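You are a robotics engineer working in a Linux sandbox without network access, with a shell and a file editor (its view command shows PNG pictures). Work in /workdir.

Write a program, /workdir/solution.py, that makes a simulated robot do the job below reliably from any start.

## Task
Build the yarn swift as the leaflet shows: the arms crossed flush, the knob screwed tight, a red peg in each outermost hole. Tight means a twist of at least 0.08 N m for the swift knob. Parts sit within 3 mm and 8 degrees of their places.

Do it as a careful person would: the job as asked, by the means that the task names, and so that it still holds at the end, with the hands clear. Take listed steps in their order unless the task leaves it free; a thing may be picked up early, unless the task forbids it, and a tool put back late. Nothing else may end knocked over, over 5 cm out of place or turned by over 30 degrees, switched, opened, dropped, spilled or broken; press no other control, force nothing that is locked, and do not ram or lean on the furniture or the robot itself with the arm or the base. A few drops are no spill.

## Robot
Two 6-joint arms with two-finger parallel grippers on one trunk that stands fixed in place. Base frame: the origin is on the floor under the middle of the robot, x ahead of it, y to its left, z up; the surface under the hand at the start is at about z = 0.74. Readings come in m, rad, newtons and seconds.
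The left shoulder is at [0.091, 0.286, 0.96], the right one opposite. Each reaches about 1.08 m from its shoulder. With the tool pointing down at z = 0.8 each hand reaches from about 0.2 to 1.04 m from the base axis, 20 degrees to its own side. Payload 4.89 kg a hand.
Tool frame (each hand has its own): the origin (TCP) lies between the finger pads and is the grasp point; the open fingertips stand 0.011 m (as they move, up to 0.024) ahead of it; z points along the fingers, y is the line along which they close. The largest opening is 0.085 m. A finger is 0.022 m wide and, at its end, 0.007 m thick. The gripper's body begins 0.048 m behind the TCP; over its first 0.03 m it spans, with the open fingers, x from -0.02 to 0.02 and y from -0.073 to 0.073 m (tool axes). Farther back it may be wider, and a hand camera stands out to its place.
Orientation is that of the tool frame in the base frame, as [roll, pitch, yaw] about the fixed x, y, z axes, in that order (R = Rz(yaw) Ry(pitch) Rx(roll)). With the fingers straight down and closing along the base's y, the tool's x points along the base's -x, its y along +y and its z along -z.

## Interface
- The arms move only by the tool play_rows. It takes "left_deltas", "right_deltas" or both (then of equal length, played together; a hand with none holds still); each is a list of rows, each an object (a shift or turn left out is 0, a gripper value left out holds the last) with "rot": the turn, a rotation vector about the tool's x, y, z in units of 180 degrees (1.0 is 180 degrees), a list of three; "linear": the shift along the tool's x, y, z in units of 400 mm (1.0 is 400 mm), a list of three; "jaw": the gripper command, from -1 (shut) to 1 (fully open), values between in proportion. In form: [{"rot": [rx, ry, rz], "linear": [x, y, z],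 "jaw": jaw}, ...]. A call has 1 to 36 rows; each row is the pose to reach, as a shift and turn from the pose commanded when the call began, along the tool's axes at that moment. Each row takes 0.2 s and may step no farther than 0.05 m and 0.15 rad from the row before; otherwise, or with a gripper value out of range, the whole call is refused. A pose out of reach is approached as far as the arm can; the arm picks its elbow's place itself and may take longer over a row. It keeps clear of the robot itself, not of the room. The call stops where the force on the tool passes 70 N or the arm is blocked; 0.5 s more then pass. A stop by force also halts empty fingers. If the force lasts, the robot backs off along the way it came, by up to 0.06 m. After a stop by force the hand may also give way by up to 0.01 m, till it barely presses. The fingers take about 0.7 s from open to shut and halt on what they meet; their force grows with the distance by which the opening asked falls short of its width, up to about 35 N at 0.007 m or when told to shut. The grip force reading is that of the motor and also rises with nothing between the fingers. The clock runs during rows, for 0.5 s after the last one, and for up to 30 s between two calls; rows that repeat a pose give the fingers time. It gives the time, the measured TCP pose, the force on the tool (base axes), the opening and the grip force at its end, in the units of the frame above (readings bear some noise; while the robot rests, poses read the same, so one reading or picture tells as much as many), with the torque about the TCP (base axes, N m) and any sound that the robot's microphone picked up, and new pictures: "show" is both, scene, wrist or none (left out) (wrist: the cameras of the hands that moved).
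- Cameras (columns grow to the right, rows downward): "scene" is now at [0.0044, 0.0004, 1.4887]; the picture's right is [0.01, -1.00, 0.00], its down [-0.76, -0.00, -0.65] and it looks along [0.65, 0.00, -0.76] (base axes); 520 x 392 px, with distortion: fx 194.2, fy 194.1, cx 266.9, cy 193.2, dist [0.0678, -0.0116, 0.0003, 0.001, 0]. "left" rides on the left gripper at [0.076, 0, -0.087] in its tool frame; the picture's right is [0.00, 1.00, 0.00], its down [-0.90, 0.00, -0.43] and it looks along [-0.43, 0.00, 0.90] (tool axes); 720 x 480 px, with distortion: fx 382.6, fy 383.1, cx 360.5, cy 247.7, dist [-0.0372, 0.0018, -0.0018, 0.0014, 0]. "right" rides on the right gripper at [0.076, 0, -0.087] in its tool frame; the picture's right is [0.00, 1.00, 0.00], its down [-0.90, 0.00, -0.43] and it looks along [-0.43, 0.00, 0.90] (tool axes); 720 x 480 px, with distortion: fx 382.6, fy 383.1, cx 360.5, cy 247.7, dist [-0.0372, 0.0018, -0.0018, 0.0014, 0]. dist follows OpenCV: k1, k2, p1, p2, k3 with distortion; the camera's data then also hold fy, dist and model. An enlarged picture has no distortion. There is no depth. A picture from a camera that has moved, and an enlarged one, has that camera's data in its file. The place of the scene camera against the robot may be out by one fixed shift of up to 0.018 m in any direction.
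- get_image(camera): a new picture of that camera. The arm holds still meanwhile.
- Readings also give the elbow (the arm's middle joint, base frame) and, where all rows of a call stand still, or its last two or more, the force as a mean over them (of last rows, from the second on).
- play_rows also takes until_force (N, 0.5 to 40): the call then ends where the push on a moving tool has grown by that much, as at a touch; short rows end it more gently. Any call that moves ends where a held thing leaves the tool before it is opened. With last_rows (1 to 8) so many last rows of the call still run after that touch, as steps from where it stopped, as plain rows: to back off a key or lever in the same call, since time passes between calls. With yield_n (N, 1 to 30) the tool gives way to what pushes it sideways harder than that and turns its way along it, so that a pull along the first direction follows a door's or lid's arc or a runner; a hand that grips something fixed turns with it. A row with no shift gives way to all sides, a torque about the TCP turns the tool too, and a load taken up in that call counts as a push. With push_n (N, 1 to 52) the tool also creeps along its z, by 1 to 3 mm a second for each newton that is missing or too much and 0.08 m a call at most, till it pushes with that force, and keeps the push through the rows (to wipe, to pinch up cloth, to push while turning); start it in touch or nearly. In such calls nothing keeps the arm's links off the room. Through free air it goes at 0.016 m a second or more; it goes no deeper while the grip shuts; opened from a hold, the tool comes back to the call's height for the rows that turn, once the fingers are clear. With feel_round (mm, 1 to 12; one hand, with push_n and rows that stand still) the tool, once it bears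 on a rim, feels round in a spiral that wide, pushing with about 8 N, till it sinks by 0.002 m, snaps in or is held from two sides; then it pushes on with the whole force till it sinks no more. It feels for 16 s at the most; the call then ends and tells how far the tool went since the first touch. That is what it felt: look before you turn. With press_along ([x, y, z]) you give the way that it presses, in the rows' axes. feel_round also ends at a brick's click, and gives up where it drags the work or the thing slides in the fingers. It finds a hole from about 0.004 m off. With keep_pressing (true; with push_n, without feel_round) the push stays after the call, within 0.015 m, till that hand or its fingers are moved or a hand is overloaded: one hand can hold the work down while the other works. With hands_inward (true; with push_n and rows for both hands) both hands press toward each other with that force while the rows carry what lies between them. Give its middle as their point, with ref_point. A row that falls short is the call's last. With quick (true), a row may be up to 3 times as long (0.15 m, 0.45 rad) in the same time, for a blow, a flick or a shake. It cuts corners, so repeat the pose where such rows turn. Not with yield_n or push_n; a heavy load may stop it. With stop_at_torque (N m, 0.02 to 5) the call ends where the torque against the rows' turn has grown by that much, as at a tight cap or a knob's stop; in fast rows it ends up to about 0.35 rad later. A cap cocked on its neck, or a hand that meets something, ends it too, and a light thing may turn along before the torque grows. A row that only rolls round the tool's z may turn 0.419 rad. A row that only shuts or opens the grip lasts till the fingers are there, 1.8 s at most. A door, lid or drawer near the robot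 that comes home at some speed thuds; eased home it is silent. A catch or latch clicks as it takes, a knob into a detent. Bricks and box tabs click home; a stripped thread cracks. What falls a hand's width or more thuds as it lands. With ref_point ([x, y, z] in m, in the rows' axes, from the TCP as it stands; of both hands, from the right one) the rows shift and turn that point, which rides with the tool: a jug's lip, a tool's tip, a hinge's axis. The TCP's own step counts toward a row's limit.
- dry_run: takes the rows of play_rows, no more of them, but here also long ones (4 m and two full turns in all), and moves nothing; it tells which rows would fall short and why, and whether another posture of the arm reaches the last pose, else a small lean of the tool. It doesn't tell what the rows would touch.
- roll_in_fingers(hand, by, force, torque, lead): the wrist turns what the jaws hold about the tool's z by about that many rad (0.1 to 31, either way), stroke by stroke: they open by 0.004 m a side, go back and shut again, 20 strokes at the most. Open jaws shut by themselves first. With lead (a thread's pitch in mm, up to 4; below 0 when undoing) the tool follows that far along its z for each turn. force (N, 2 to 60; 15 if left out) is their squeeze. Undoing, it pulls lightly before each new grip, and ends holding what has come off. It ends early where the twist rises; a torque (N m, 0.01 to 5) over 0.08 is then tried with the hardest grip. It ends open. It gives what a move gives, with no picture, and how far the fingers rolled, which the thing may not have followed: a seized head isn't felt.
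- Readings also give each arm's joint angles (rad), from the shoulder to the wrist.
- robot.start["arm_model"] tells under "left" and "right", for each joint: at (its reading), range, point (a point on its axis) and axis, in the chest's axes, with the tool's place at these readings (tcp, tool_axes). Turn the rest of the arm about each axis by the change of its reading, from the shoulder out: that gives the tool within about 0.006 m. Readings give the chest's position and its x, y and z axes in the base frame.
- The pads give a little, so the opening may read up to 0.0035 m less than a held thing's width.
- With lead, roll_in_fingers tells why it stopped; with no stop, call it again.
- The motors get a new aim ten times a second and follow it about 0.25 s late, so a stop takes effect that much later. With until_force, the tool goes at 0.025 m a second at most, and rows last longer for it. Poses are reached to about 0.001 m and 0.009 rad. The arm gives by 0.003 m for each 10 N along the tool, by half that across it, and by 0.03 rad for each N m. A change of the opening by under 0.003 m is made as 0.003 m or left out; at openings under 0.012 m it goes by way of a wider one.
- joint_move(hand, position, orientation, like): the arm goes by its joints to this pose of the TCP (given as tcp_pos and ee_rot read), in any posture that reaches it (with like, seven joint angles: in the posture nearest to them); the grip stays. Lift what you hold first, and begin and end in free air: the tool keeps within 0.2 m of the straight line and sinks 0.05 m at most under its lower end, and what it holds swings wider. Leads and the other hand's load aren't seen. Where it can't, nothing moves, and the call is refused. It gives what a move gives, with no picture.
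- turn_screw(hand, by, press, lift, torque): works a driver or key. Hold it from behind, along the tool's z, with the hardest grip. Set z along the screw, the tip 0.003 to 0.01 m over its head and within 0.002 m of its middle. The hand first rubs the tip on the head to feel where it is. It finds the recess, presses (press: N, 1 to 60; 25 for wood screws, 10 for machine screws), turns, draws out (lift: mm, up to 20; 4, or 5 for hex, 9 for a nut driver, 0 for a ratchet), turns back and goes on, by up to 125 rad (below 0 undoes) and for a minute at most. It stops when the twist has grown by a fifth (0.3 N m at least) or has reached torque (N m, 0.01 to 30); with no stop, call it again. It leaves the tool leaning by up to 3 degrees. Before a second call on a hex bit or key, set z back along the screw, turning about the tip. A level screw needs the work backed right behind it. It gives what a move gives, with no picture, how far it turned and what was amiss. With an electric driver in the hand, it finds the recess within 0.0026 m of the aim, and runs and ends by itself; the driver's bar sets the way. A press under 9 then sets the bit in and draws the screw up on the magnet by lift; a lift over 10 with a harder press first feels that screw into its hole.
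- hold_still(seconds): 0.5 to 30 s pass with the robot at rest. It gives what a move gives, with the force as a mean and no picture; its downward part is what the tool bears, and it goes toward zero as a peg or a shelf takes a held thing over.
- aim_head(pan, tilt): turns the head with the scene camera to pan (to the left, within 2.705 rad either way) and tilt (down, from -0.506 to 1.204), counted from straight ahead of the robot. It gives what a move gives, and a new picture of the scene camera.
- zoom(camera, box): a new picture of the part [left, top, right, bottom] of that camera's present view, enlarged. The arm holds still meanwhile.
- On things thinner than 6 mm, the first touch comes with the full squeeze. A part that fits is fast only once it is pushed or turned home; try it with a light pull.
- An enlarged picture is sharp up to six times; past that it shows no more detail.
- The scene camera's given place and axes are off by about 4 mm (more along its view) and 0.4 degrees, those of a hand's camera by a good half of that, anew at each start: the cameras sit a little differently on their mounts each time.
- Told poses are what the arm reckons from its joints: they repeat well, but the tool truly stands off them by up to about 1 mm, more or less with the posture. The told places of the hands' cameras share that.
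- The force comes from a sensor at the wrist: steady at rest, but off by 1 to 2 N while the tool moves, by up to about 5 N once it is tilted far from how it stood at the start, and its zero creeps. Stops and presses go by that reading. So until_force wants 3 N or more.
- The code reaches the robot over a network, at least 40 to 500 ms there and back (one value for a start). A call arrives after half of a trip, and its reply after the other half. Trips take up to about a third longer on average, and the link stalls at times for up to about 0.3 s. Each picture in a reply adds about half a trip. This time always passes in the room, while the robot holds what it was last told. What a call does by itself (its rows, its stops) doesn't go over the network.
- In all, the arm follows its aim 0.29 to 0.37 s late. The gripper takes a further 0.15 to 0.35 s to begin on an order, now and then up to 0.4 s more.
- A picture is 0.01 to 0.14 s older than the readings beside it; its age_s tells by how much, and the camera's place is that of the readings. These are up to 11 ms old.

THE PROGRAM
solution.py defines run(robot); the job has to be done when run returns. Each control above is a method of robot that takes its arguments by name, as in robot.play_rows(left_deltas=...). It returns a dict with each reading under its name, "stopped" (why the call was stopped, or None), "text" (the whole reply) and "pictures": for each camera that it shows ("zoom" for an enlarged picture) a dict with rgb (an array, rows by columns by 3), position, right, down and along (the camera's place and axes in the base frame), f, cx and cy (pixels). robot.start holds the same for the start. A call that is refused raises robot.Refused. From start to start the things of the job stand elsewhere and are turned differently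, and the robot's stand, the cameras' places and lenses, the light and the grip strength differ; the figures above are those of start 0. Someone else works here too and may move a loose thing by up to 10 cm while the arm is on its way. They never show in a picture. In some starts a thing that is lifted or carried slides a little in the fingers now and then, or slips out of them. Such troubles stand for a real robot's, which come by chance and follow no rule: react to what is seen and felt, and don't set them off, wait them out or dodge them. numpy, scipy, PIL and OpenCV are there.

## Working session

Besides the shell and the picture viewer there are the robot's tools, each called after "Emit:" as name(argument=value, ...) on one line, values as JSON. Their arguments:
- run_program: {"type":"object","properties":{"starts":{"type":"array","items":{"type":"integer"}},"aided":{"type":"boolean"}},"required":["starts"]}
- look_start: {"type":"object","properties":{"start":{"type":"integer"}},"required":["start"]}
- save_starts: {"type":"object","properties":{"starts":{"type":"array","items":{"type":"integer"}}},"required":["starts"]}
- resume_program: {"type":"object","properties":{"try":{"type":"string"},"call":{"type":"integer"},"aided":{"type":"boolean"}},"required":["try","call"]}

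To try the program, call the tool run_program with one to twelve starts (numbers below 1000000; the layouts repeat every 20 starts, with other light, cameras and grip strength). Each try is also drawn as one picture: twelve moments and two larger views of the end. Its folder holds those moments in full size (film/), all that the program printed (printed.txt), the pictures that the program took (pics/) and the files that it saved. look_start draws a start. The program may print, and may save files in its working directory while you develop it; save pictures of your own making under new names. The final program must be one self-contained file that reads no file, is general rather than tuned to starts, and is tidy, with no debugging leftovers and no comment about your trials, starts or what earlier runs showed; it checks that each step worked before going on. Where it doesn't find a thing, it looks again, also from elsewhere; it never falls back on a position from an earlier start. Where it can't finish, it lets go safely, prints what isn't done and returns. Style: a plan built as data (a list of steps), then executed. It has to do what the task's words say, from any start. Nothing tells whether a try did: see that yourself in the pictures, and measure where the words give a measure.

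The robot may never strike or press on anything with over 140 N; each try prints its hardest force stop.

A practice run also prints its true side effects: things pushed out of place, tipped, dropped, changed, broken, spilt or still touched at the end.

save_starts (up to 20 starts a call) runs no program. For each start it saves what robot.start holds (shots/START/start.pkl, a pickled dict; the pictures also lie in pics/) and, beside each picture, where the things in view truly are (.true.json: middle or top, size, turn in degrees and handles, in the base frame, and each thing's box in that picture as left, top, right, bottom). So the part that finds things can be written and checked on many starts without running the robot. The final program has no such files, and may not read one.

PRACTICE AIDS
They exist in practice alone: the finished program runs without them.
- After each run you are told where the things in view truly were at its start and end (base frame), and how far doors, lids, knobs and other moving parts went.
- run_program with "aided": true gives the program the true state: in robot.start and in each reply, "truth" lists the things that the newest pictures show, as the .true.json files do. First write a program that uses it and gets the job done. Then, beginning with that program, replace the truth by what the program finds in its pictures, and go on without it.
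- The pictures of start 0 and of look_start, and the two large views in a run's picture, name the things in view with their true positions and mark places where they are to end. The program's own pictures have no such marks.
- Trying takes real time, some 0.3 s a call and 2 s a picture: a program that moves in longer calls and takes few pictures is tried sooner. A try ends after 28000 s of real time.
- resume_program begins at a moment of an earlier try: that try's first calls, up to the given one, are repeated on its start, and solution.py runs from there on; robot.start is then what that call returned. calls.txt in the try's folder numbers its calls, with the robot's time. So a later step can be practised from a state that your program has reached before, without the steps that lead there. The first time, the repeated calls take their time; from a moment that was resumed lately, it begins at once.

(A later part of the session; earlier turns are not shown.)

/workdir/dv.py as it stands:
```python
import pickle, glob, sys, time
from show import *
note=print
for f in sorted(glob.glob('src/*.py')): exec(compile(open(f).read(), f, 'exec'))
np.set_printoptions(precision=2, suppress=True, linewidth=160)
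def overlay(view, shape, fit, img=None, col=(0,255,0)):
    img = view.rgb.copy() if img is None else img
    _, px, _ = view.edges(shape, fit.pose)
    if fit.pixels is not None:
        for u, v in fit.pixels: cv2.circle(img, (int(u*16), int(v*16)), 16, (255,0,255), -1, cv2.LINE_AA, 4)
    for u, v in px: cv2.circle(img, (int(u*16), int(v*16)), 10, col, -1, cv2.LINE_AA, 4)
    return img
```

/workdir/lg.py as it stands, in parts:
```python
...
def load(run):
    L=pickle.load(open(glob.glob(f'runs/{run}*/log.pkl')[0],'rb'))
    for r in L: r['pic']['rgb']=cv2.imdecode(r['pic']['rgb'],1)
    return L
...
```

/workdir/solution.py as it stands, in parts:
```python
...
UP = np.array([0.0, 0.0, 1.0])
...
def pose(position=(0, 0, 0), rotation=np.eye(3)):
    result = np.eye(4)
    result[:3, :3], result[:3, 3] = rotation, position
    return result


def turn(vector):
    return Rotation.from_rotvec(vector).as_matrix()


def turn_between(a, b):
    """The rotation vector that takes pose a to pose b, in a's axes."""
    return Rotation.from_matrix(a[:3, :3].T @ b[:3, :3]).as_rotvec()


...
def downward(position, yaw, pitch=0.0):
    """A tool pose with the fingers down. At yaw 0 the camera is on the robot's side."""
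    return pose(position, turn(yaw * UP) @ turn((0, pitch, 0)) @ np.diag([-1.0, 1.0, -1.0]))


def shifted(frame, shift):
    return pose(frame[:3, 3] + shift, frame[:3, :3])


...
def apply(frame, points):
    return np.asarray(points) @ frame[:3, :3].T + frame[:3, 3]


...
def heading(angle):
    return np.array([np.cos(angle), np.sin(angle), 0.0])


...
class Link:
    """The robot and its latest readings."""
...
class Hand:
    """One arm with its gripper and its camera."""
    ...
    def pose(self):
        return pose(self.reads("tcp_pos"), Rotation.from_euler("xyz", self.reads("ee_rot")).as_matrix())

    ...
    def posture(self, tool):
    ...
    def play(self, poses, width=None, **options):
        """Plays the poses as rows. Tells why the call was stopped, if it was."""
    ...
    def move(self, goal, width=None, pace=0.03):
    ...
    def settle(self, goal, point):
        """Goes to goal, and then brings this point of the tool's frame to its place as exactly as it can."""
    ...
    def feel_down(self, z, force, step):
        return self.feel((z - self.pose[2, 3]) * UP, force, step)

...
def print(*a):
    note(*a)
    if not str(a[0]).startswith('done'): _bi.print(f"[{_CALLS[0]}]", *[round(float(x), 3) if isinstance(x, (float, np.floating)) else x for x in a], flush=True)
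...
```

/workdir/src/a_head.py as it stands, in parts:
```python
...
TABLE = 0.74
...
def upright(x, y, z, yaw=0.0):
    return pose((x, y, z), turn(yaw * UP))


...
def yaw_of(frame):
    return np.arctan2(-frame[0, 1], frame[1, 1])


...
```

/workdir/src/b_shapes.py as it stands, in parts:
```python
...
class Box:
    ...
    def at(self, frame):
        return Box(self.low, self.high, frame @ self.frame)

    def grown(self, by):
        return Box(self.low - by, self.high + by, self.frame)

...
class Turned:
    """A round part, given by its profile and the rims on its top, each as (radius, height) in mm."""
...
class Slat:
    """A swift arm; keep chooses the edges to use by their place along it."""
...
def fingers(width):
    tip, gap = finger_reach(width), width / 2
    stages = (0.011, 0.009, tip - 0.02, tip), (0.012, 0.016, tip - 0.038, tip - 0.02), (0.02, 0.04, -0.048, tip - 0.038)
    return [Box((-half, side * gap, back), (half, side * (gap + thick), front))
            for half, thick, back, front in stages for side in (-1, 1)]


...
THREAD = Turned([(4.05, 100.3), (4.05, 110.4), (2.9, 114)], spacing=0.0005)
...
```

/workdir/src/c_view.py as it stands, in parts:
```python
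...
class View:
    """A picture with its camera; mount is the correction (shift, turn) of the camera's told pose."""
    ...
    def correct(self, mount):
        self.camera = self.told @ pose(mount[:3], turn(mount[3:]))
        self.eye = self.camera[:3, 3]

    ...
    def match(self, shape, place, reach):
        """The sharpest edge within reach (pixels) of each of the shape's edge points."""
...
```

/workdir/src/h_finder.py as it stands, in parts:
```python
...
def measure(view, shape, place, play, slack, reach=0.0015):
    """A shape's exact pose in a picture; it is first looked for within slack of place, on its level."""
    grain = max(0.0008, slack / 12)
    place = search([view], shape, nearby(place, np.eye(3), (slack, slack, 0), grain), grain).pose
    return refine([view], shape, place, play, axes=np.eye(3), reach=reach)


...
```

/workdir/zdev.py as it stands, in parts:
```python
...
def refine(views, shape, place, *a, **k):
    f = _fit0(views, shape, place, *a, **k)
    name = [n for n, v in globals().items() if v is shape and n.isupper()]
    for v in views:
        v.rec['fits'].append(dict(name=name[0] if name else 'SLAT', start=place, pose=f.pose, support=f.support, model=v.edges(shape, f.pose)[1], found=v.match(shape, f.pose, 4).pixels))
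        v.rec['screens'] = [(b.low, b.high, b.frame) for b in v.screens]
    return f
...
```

View /workdir/pics/a.png

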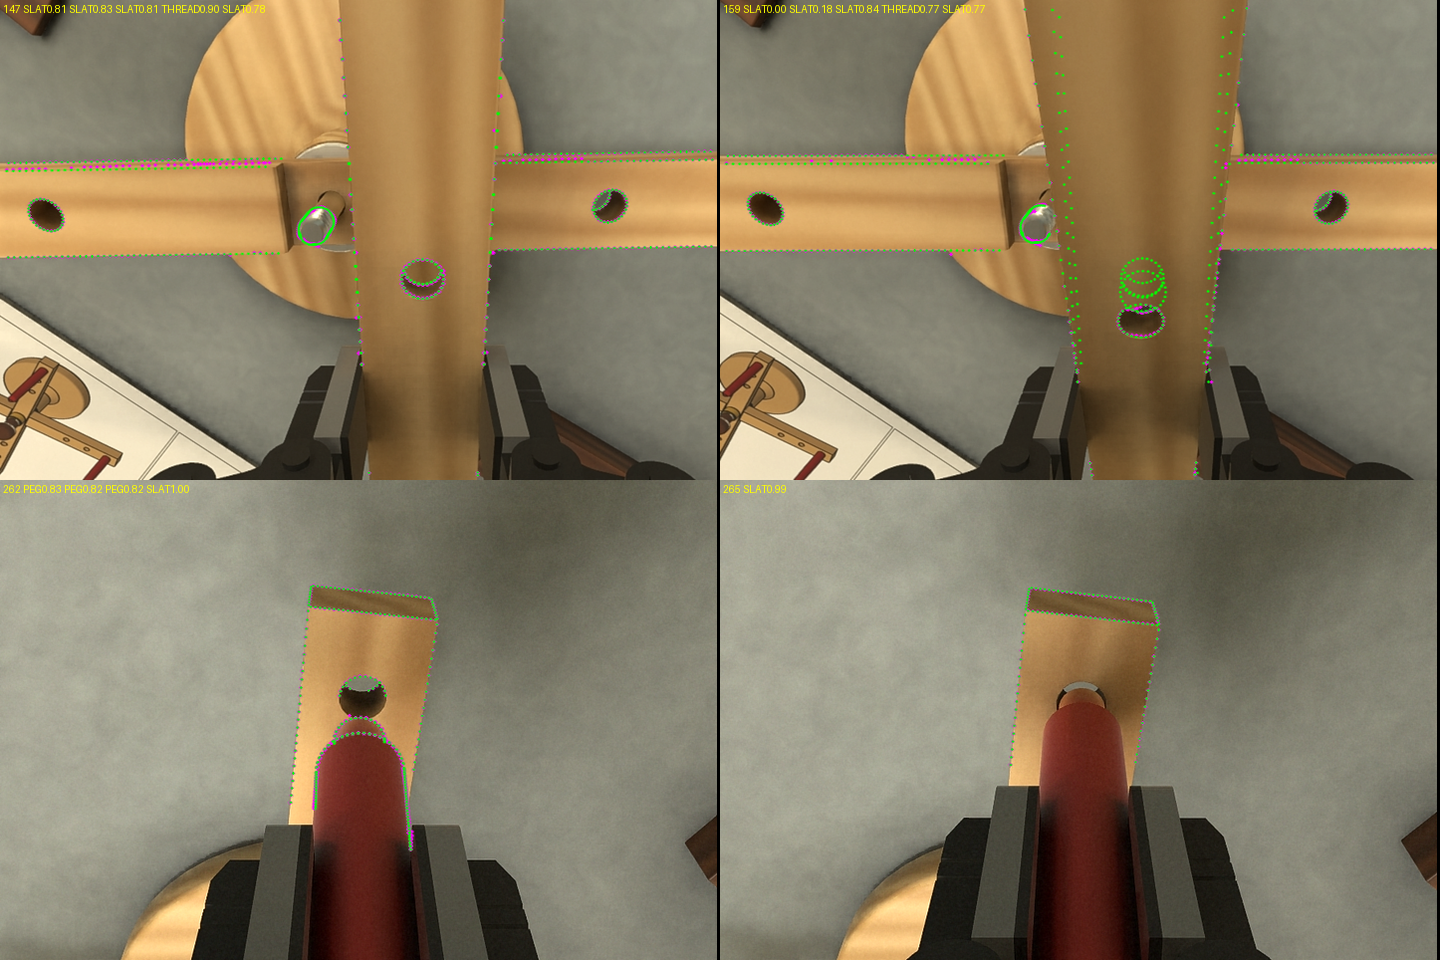

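```bash
cd /workdir && cat > x_settle.py <<'EOF'

def run(robot):
    link = Link(robot)
    hands = {s: Hand(link, s) for s in ("left", "right")}
    rng = np.random.default_rng(1)
    point = np.array([0.034, 0, 0.03])
    def off(h, goal): return apply(goal, point) - apply(h.pose, point)
    def A(h, goal): h.settle(goal, point)
    def B(h, goal):
        h.move(shifted(goal, 0.009 * UP), pace=0.015)
        for k in (2, 1, 0):
            g = shifted(goal, 0.003 * k * UP)
            h.move(shifted(h.pose, off(h, g)))
    def C(h, goal):
        h.move(goal, pace=0.015)
        for k in range(4):
            o = off(h, goal)
            if k and np.linalg.norm(o[:2]) < 0.0003: break
            g = shifted(h.pose, o)
            h.play([shifted(g, 0.004 * UP)] * 2 + [shifted(g, 0.002 * UP), g, g])
    def D(h, goal):
        h.move(goal, pace=0.015)
        for k in range(4):
            o = off(h, goal)
            if k and np.linalg.norm(o[:2]) < 0.0003: break
            g = shifted(h.pose, o)
            side = 0.003 * heading(h.posture(g).bearing + np.pi / 2)
            h.play([shifted(g, 0.004 * UP + side)] * 3 + [shifted(g, 0.002 * UP), g, g])
    res = {f.__name__: [] for f in (A, B, C, D)}
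    for side, h in hands.items():
        other = hands["left" if side == "right" else "right"]
        other.move(other.parked)
        for n in range(8):
            goal = downward((rng.uniform(.42, .7), rng.uniform(-.1, .2), 0.98), rng.uniform(-1.2, 1.2))
            way = heading(rng.uniform(0, 6.28))
            for f in (A, B, C, D):
                h.move(shifted(goal, 0.1 * way + 0.03 * UP))
                h.move(shifted(goal, 0.03 * way + 0.02 * UP))
                t = link.reading["t"]
                f(h, goal)
                e0 = off(h, goal)
                h.feel_down(goal[2, 3] - 0.006, 4.0, 0.001)
                e1 = off(h, goal)
                b = h.posture(goal).bearing
                res[f.__name__].append([1000 * e @ heading(b + a) for e in (e0, e1) for a in (0, np.pi / 2)] + [link.reading["t"] - t])
    for k, v in res.items():
        v = np.array(v)
        print(k, "rms", np.sqrt((v ** 2).mean(0)).round(2), "mean", v.mean(0).round(2), "max", np.abs(v).max(0).round(2))
EOF
cat src/*.py x_settle.py > solution.py
```

```text
(no output)
```

Emit:
run_program(starts=[5], aided=true)

```text
start 5: the program ran to its end; ended at 698 s after 413 calls; force stops 0; side effects: none; picture: runs/019_start5/film.png
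truly, at the start (base frame, m): 
truly, at the end (base frame, m): 
A rms [0.35 0.24 0.37 0.24 4.92] mean [-0.17 -0.12 -0.07 -0.09  4.71] max [0.87 0.58 0.9  0.53 7.2 ]
B rms [0.5  0.46 0.39 0.41 6.95] mean [0.28 0.14 0.2  0.05 6.94] max [0.91 1.   0.89 0.75 7.4 ]
C rms [0.38 0.4  0.43 0.47 9.16] mean [-0.15 -0.   -0.13  0.06  8.9 ] max [ 0.8   0.84  0.9   1.01 10.5 ]
D rms [0.33 0.31 0.35 0.32 9.02] mean [-0.06  0.03  0.05 -0.1   8.63] max [ 0.87  0.65  0.91  0.61 11.3 ]
```

```bash
cd /workdir && cat > x_settle.py <<'EOF'

def run(robot):
    np.set_printoptions(precision=1, suppress=True, linewidth=220)
    link = Link(robot)
    h = Hand(link, "right")
    goal = downward((0.6, 0.05, 0.98), 0.7)
    h.move(goal)
    for name, d in (("x", (1, 0, 0)), ("y", (0, 1, 0)), ("z", (0, 0, 1))):
        p0 = h.pose; out = []
        for k in range(20):
            s = 0.00025 * np.array(d) * (1 if k < 12 else -1)
            h.play([shifted(h.pose, s)] * 2)
            out.append(np.r_[(h.pose - p0)[:3, 3], turn_between(p0, h.pose)] * 1000)
        print(name); print(np.array(out).T)
    p0 = h.pose; out = []
    for k in range(14):
        h.play([h.pose @ pose(rotation=turn((0, 0.002, 0)))] * 2)
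        out.append(np.r_[(h.pose - p0)[:3, 3], turn_between(p0, h.pose)] * 1000)
    print(np.array(out).T)
EOF
cat src/*.py x_settle.py > solution.py
```

```text
(no output)
```

Emit:
run_program(starts=[5], aided=true)

```text
start 5: the program ran to its end; ended at 82 s after 75 calls; force stops 0; side effects: none; picture: runs/020_start5/film.png
truly, at the start (base frame, m): 
truly, at the end (base frame, m): 
x
[[ 0.1  1.2  1.2  1.2  2.1  2.1  2.1  2.1  3.3  3.3  3.3  4.2  4.2  3.1  3.2  3.2  2.2  2.3  2.3  2.3]
 [-0.2 -0.3 -0.3 -0.3 -0.6 -0.6 -0.6 -0.6 -0.3 -0.3 -0.3 -0.6 -0.6 -0.6 -0.6 -0.6 -0.5 -0.5 -0.5 -0.5]
 [ 0.2 -0.1  0.   0.   0.   0.1  0.1  0.1 -0.1  0.   0.   0.1  0.2  0.1  0.   0.1  0.2  0.1  0.2  0.2]
 [ 1.   1.   1.   1.   1.   1.   1.   1.   1.   1.   1.   1.   1.   1.   1.   1.   1.   1.   1.   1. ]
 [-0.  -0.  -0.  -0.  -0.  -0.  -0.  -0.  -0.  -0.  -0.  -0.  -0.  -0.  -0.  -0.  -0.  -0.  -0.  -0. ]
 [ 2.   2.   2.   2.   2.   2.   2.   2.   2.   2.   2.   2.   2.   2.   2.   2.   2.   2.   2.   2. ]]
y
[[ 0.   0.  -1.  -1.  -1.  -0.7 -0.7 -0.7 -0.7  0.   0.1  0.1  0.1  0.1  0.1 -0.8 -0.8 -0.8 -0.8 -1. ]
 [ 0.   0.   1.1  1.   1.   2.4  2.3  2.4  2.4  3.   3.   3.   3.   3.   3.   2.1  2.2  2.2  2.2  1.1]
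 [ 0.   0.   0.   0.   0.  -0.2 -0.1 -0.1 -0.1 -0.1 -0.1 -0.1 -0.1 -0.1 -0.1  0.1  0.   0.   0.  -0.3]
 [ 0.   0.   0.   0.   0.   0.   0.   0.   0.   0.   0.   0.   0.   0.   0.   0.   0.   0.   0.   0. ]
 [ 0.   0.   0.   0.   0.   0.   0.   0.   0.   0.   0.   0.   0.   0.   0.   0.   0.   0.   0.   0. ]
 [ 0.   0.   0.   0.   0.   0.   0.   0.   0.   0.   0.   0.   0.   0.   0.   0.   0.   0.   0.   0. ]]
z
[[0.  0.  0.  0.  0.1 0.1 0.1 0.1 0.1 0.  0.  0.  0.  0.  0.  0.  0.  0.  0.  0. ]
 [0.1 0.  0.1 0.1 0.  0.  0.  0.  0.  0.1 0.1 0.1 0.1 0.1 0.  0.1 0.1 0.1 0.1 0. ]
 [0.  0.  0.  0.  1.3 1.3 1.3 1.3 1.3 2.3 2.2 2.2 2.2 2.2 2.2 2.2 1.1 1.1 1.1 1.1]
 [0.  0.  0.  0.  0.  0.  0.  0.  0.  0.  0.  0.  0.  0.  0.  0.  0.  0.  0.  0. ]
 [0.  0.  0.  0.  0.  0.  0.  0.  0.  0.  0.  0.  0.  0.  0.  0.  0.  0.  0.  0. ]
 [0.  0.  0.  0.  0.  0.  0.  0.  0.  0.  0.  0.  0.  0.  0.  0.  0.  0.  0.  0. ]]
[[ 0.   0.   0.   0.2  0.3  0.3  0.3  0.3  0.3  0.3  0.3  0.4  0.4  0.4]
 [ 0.   0.1  0.1  0.2  0.2  0.2  0.2  0.2  0.2  0.2  0.2  0.2  0.2  0.2]
 [ 0.   0.   0.  -0.4 -0.4 -0.4 -0.4 -0.4 -0.4 -0.4 -0.3 -0.4 -0.3 -0.3]
 [ 0.   0.   0.   0.   0.   0.   0.   0.   0.   0.   0.   0.   0.   0. ]
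 [ 0.   0.   0.  12.  12.  12.  12.  12.  12.  12.  24.  24.  24.  24. ]
 [ 0.   0.   0.  -0.  -0.  -0.  -0.  -0.  -0.  -0.  -0.  -0.  -0.  -0. ]]
```

```bash
cd /workdir; awk '$1>=73 && $1<=80 || $1>=91 && $1<=95' runs/018_start41/trace.txt | cut -c1-170; python lg.py 018_start41 -c 66,69,72,98; grep -A8 "hole" runs/018_start25/notes.txt | grep -E "hole|entry|missed" | cut -c1-150
```

```text
73 137.6 play r [0.5507, -0.1216, 0.8229] [3.14, -0.107, -3.053] F[0.2, -0.9, 0.1] T[0.17, 0.01, 0.0] w0.0524 g0.0 [] 
74 138.8 play r [0.5516, -0.1203, 0.823] [3.14, -0.107, -3.053] F[0.2, -1.0, -0.2] T[0.15, -0.01, 0.01] w0.0524 g0.1 [] 
75 139.9 play r [0.5508, -0.1204, 0.8221] [3.14, -0.107, -3.053] F[0.1, -0.9, 0.2] T[0.15, -0.01, -0.01] w0.0524 g0.1 [] 
76 141.1 play r [0.5522, -0.1207, 0.8232] [3.14, -0.107, -3.053] F[0.3, -0.8, -0.1] T[0.14, 0.01, 0.0] w0.0524 g0.1 [] 
77 145.3 play r [0.5444, -0.1213, 0.7628] [3.14, -0.107, -3.053] F[0.2, -0.9, -0.1] T[0.16, 0.01, -0.01] w0.0524 g0.0 [('until_force', 5.0)] 
78 147.2 play r [0.5448, -0.1199, 0.7689] [-3.14, -0.101, -3.053] F[-1.4, 0.9, 12.8] T[0.2, -0.06, -0.01] w0.0 g13.9 [] 
79 150.0 play r [0.545, -0.1201, 0.7688] [3.141, -0.099, -3.053] F[-0.3, -1.0, -0.3] T[0.16, -0.04, -0.02] w0.0524 g0.1 [] 
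80 151.9 play r [0.5519, -0.1211, 0.8326] [3.141, -0.099, -3.053] F[0.0, -0.7, -0.5] T[0.12, -0.01, -0.04] w0.0524 g0.0 [] 
91 173.0 play r [0.5485, -0.1258, 0.823] [-3.124, -0.074, -2.895] F[0.0, -1.2, 0.1] T[0.2, -0.02, -0.03] w0.0519 g0.1 [] 
92 174.2 play r [0.5486, -0.1264, 0.824] [-3.123, -0.075, -2.897] F[0.0, -1.3, -0.1] T[0.21, -0.01, -0.04] w0.0524 g0.1 [] 
93 178.3 play r [0.545, -0.1283, 0.7633] [-3.123, -0.075, -2.897] F[0.1, -0.8, -0.1] T[0.14, 0.0, -0.01] w0.0524 g0.1 [('until_force', 5.0)] 
94 180.3 play r [0.5452, -0.129, 0.764] [-3.123, -0.073, -2.897] F[0.1, -0.3, 2.3] T[0.12, 0.01, -0.02] w0.0377 g23.2 [] 
95 181.8 play r [0.5443, -0.1291, 0.7934] [-3.123, -0.075, -2.897] F[-0.3, -0.5, -0.8] T[0.1, -0.04, -0.02] w0.0372 g23.6 [] 
[188]    hole 0.951 [ 0.499  0.164 -1.255]
[194]    entry False [ 0.325 -0.195 -5.834] [1.  0.7 0.5]
[195] set the first peg: the peg missed its hole
[200]    hole 0.976 [ 0.552 -0.168 -1.443]
[203]    entry False [ 0.517 -0.081  0.008] [ 0.9  0.4 -0.1]
[225]    hole 0.986 [ 0.395 -0.513  0.38 ]
[228]    entry False [ 0.415  0.172 -1.161] [0.5 0.6 0.3]
[247]    hole 0.996 [ 0.257  0.204 -1.393]
[250]    entry False [ 0.175 -0.356 -0.12 ] [0.8 0.3 0.3]
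[272]    hole 0.971 [ 0.795 -0.63  -0.737]
[276]    entry False [ 0.282 -0.684  0.101] [0.5 0.4 0.5]
```

View /workdir/pics/a.png

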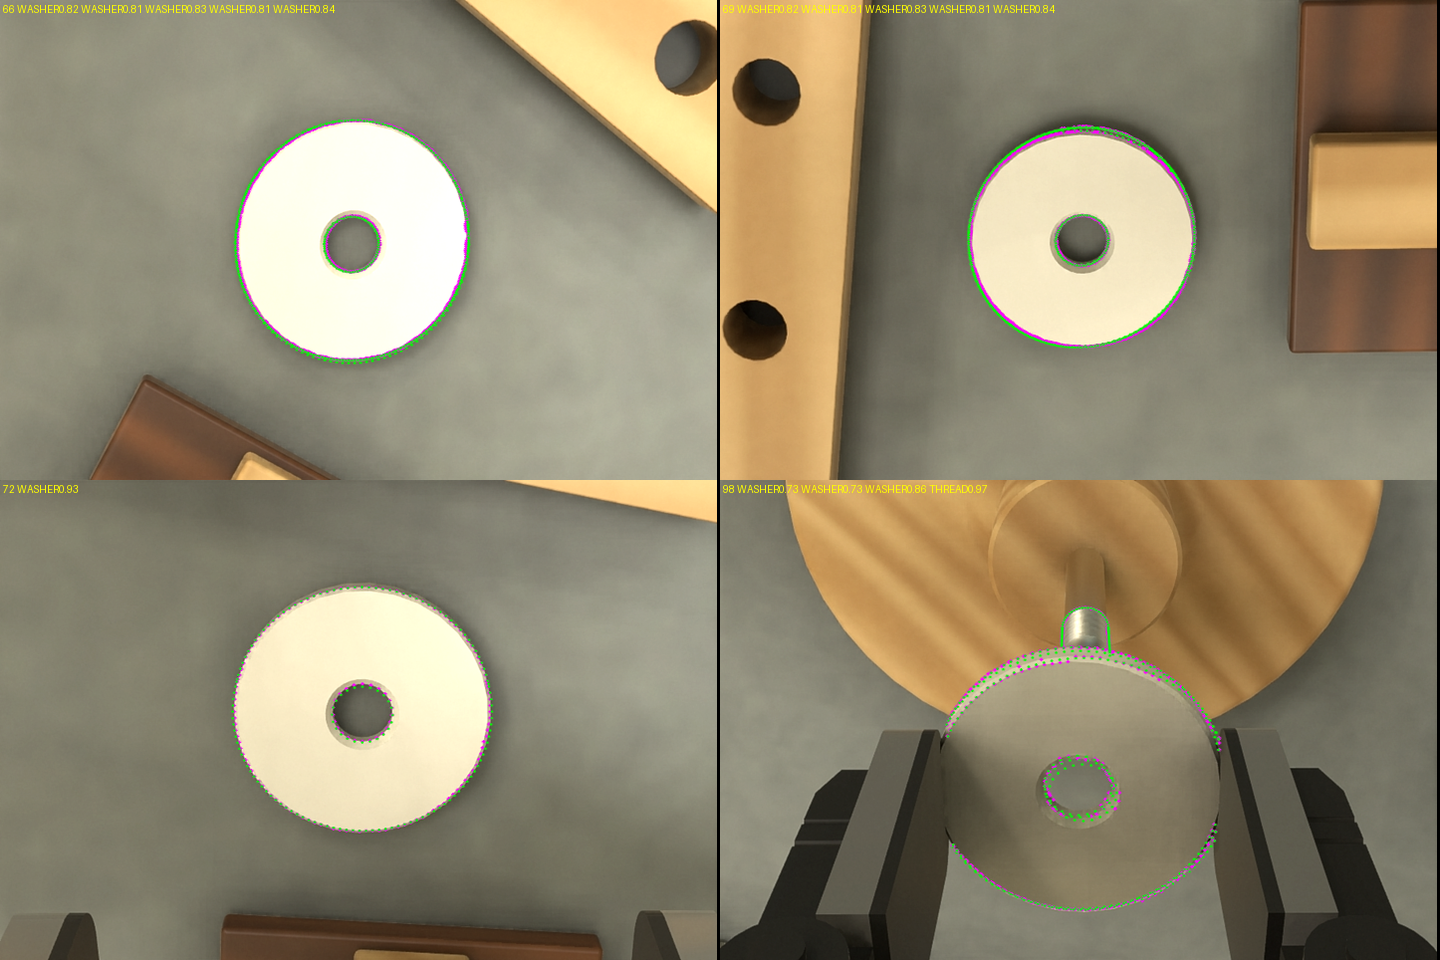

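```bash
cd /workdir && cat > t12.py <<'EOF'
from lg import *
import collections
def side_of(r):
    p=np.array(r['pic']['position'])
    return min(r['hands'],key=lambda s:np.linalg.norm(r['hands'][s][0][:3,3]-p))
def mk(r):
    s=side_of(r); T,w,m,l=r['hands'][s]
    return View(r['pic'],m,[f.grown(.001).at(T) for f in fingers(w)]),s,T,w,l
if __name__=='__main__':
  for run in ['017_start40','017_start42','017_start43','017_start44','018_start41','018_start25']:
    L=load(run); out=collections.defaultdict(list)
    for r in L:
        if not r['fits'] or not r['hands'] or r['pic']['position'][2]>1.3: continue
        v,s,T,w,l=mk(r)
        if l: continue
        f=r['fits'][-1]
        if f['name'] in('DISC','THREAD') or f['support']<.6: continue
        z0=f['start'][2,3]; noms={'SLAT':(.74,.814),'WASHER':(.753,.81,.74),'COLLAR':(.74,.83),'KNOB':(.74,.843),'PEG':(.749,.815)}[f['name']]
        zn=min(noms,key=lambda z:abs(z-z0))
        shapes=[Slat(True),Slat(False)] if f['name']=='SLAT' else [globals()[f['name']]]
        g=max((refine([v],sh,f['pose'],(.003,.003,.01,0,0,.02*(f['name']=='SLAT')),axes=np.eye(3)) for sh in shapes),key=lambda g:g.support)
        out[s[0]].append(f"{f['name'][:4]}{zn:.2f}{'z' if r['pic'].get('dist') is None else 'W'}:{(g.pose[2,3]-zn)*1000:+.1f}")
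    for s in out: print(run[-2:],s,' '.join(out[s]))
EOF
python t12.py
```

```text
40 r WASH0.75z:-0.2 SLAT0.74W:-1.4 SLAT0.74z:-1.7 COLL0.74z:-0.4 KNOB0.74z:-2.1
40 l SLAT0.74W:-1.4 SLAT0.74z:-1.2 PEG0.75z:+1.8 PEG0.75z:+2.9 PEG0.75z:+0.1 PEG0.75z:+0.1
42 r WASH0.75z:-0.3 SLAT0.74W:-1.2 SLAT0.74z:-1.0 COLL0.74z:-0.4 KNOB0.74z:-1.5
42 l SLAT0.74W:-1.2 SLAT0.74z:-1.1 PEG0.75z:+2.0 PEG0.75z:+1.5 PEG0.75z:+1.6 PEG0.75z:+1.7
43 r WASH0.75z:-0.5 SLAT0.74W:-1.4 SLAT0.74z:-1.3 COLL0.74z:-0.4
43 l SLAT0.74W:-0.8 SLAT0.74z:-0.8 KNOB0.74z:-1.7 PEG0.75z:+2.0 PEG0.75z:+3.2 PEG0.75z:+2.4
44 r WASH0.75z:-0.6 SLAT0.74W:-1.5 SLAT0.74z:-1.4 SLAT0.74W:-1.5 SLAT0.74z:-1.2 COLL0.74z:-0.5
44 l SLAT0.74W:-1.6 SLAT0.74z:-1.5 KNOB0.74z:-1.6 PEG0.75z:+2.1 PEG0.75z:+2.0 PEG0.75z:-0.8 PEG0.75z:+1.6
41 r WASH0.75z:-0.5 WASH0.74z:-1.5 WASH0.74z:-2.9 WASH0.74z:-0.4 WASH0.74z:-1.1 WASH0.74z:-2.9 WASH0.74z:-0.5 WASH0.81z:-0.9 SLAT0.74W:-1.3 SLAT0.74z:-1.6 SLAT0.81z:-1.4 COLL0.74z:-0.7 COLL0.83z:-0.4 KNOB0.74z:-1.6 KNOB0.84z:-1.0 SLAT0.81W:-1.2
41 l SLAT0.74W:-1.3 SLAT0.74z:-1.6 SLAT0.81z:-0.9 PEG0.75z:+2.1 PEG0.81z:+0.8 PEG0.75z:+2.3 PEG0.81z:+3.5 PEG0.75z:+1.9 PEG0.81z:+1.4 PEG0.75z:-0.4 PEG0.81z:+2.4
25 r WASH0.75z:-0.2 WASH0.81z:-0.4 SLAT0.74W:-1.2 SLAT0.74z:-1.3 SLAT0.81z:-1.4 COLL0.74z:-0.1 COLL0.83z:-0.3 KNOB0.74z:-1.2 KNOB0.84z:-0.9 SLAT0.81W:-1.0
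25 l SLAT0.74W:-1.0 SLAT0.74z:-1.2 SLAT0.81z:-2.3 PEG0.75z:-0.2 PEG0.81z:+1.3 PEG0.75z:-0.8 PEG0.81z:-0.2 PEG0.75z:+1.2 PEG0.81z:+0.2 PEG0.75z:+1.1 PEG0.81z:+2.3
```

```bash
cd /workdir && cat > t13.py <<'EOF'
from t12 import *
RUNS=['017_start40','017_start42','017_start43','017_start44','018_start41','018_start25']
def recal(L,side,disc):
    recs=[r for r in L if r['hands'] and r['pic']['position'][2]<1.3 and side_of(r)==side and not r['hands'][side][2].any() and r['fits'] and r['fits'][0]['name'] in('DISC','THREAD')][-7:]
    sights=[(mk(r)[0],disc if r['fits'][0]['name']=='DISC' else THREAD) for r in recs]
    m=[r['hands'][side][2] for r in L if r['hands']][-1]
    values=np.r_[m,recs[-1]['fits'][-1]['pose'][:2,3]]
    for slack in (0.001,):
        fits=[]
        for view,shape in sights:
            view.correct(values[:6])
            play,reach=(0.003,0.003,0.006*(shape is disc),0,0,0),0.003 if shape is disc else 0.0015
            fit=view.match(shape,measure(view,shape,upright(*values[6:],TABLE),play,slack,reach).pose,4)
            fits+=[(view,fit)]*bool(fit.support>.4)
        def errors(v):
            for view,_ in fits: view.correct(v[:6])
            return np.concatenate([view.errors(fit,upright(*v[6:],TABLE),1.5) for view,fit in fits]+[v[:3]/.004,v[3:6]/.005])
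        values=least_squares(errors,values,x_scale=.001).x
    return values[:6],np.sqrt(np.sum(errors(values)**2)/36/len(fits)),m
def disc(dz,dr): return Turned([(73.8+dr,0),(74.75+dr,1),(74.75+dr,17.8+dz),(74.5+dr,19.1+dz),(73.75+dr,20.2+dz),(71.4+dr,21.2+dz)],spacing=.003)
if __name__=='__main__':
  Ls={run:load(run) for run in RUNS}
  for dz,dr in((0,0),(1.2,0),(0,.35),(-1,.7),(.6,.2)):
    res=[recal(Ls[run],s,disc(dz,dr)) for run in RUNS for s in('left','right')]
    print(dz,dr,'resid',np.mean([r[1] for r in res]).round(3),'mount mean',np.mean([r[0] for r in res],0)*1000,'sd',np.std([r[0] for r in res],0)*1000)
EOF
python t13.py
```

```text
0 0 resid 0.773 mount mean [-0.47 -0.75  0.85 -2.52  2.08 -1.06] sd [1.13 1.18 3.69 2.59 2.37 1.76]
1.2 0 resid 0.779 mount mean [-0.45 -1.5  -0.22 -6.86  1.94 -0.78] sd [1.12 1.2  3.7  2.65 2.39 1.9 ]
0 0.35 resid 0.774 mount mean [-0.47 -0.96 -0.31 -3.81  2.04 -0.94] sd [1.14 1.19 3.71 2.65 2.32 1.8 ]
-1 0.7 resid 0.782 mount mean [-0.47 -0.55 -0.57 -1.55  2.07 -1.  ] sd [1.17 1.19 3.71 2.64 2.3  1.86]
0.6 0.2 resid 0.775 mount mean [-0.46 -1.24 -0.35 -5.42  1.98 -0.85] sd [1.13 1.2  3.7  2.65 2.36 1.84]
```

```bash
cd /workdir && cat > t14.py <<'EOF'
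from t13 import *
Ls={run:load(run) for run in RUNS}
NOM={'SLAT':(.74,.814),'WASHER':(.753,.81,.74),'COLLAR':(.74,.83),'KNOB':(.74,.843),'PEG':(.749,.815)}
for dz,dr in((0,0),(1.2,0),(0,.35),(-1,.7)):
    out=collections.defaultdict(list)
    for run,L in Ls.items():
        M={s:recal(L,s,disc(dz,dr))[0] for s in('left','right')}
        prev=None
        for r in L:
            if not r['fits'] or not r['hands'] or r['pic']['position'][2]>1.3: continue
            v,s,T,w,l=mk(r); f=r['fits'][-1]
            if l or f['name'] in('DISC','THREAD') or f['support']<.6: continue
            v.correct(M[s])
            zn=min(NOM[f['name']],key=lambda z:abs(z-f['start'][2,3]))
            shapes=[Slat(True),Slat(False)] if f['name']=='SLAT' else [globals()[f['name']]]
            p=upright(*f['pose'][:2,3],zn,yaw_of(f['pose']))
            g,sh=max(((refine([v],sh,p,(.003,.003,.01,0,0,.02*(f['name']=='SLAT')),axes=np.eye(3)),sh) for sh in shapes),key=lambda g:g[0].support)
            key=f"{f['name'][:4]}{zn:.2f}{'z' if r['pic'].get('dist') is None else 'W'}"
            out[key].append((g.pose[2,3]-zn)*1000)
            if key=='WASH0.74z' and r['call'] in(69,87):
                h=refine([v,prev[0]],sh,p,(.003,.003,.01,0,0,0),axes=np.eye(3)); out['tri'].append((h.pose[2,3]-zn)*1000)
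            if key=='SLAT0.74z' and prev and prev[2]=='SLAT0.74W':
                a,b=(refine([u],sh,p,(.003,.003,0,0,0,.02),axes=np.eye(3)).pose for u in(v,prev[0]))
                out['lat'].append(np.linalg.norm((a-b)[:3,3])*1000)
            prev=v,p,key
    print(dz,dr,' '.join(f"{k}:{np.median(x):+.1f}" for k,x in sorted(out.items())), np.round(out['tri'],1))
EOF
python t14.py
```

```text
0 0 COLL0.74z:-0.4 COLL0.83z:-0.3 KNOB0.74z:-1.6 KNOB0.84z:-1.0 PEG0.75z:+1.7 PEG0.81z:+0.3 SLAT0.74W:-1.3 SLAT0.74z:-1.3 SLAT0.81W:-1.1 SLAT0.81z:-1.4 WASH0.74z:-3.4 WASH0.75z:-0.4 WASH0.81z:-0.6 lat:+0.7 tri:+0.4 [-0.4  1.2]
1.2 0 COLL0.74z:+0.6 COLL0.83z:+0.6 KNOB0.74z:-0.6 KNOB0.84z:-0.0 PEG0.75z:+2.0 PEG0.81z:+1.3 SLAT0.74W:-0.2 SLAT0.74z:-0.4 SLAT0.81W:-0.0 SLAT0.81z:-0.6 WASH0.74z:-2.3 WASH0.75z:+0.7 WASH0.81z:+0.5 lat:+0.7 tri:+1.6 [1.1 2.2]
0 0.35 COLL0.74z:+0.7 COLL0.83z:+0.7 KNOB0.74z:-0.5 KNOB0.84z:+0.1 PEG0.75z:+2.4 PEG0.81z:+0.9 SLAT0.74W:-0.3 SLAT0.74z:-0.2 SLAT0.81W:-0.0 SLAT0.81z:-0.5 WASH0.74z:-2.3 WASH0.75z:+0.7 WASH0.81z:+0.6 lat:+0.8 tri:+0.5 [-0.2  1.1]
-1 0.7 COLL0.74z:+0.9 COLL0.83z:+1.0 KNOB0.74z:-0.3 KNOB0.84z:+0.4 PEG0.75z:+3.0 PEG0.81z:+1.5 SLAT0.74W:-0.1 SLAT0.74z:+0.1 SLAT0.81W:+0.1 SLAT0.81z:-0.2 WASH0.74z:-2.1 WASH0.75z:+0.9 WASH0.81z:+0.8 lat:+1.2 tri:-0.9 [-1.5 -0.2]
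```

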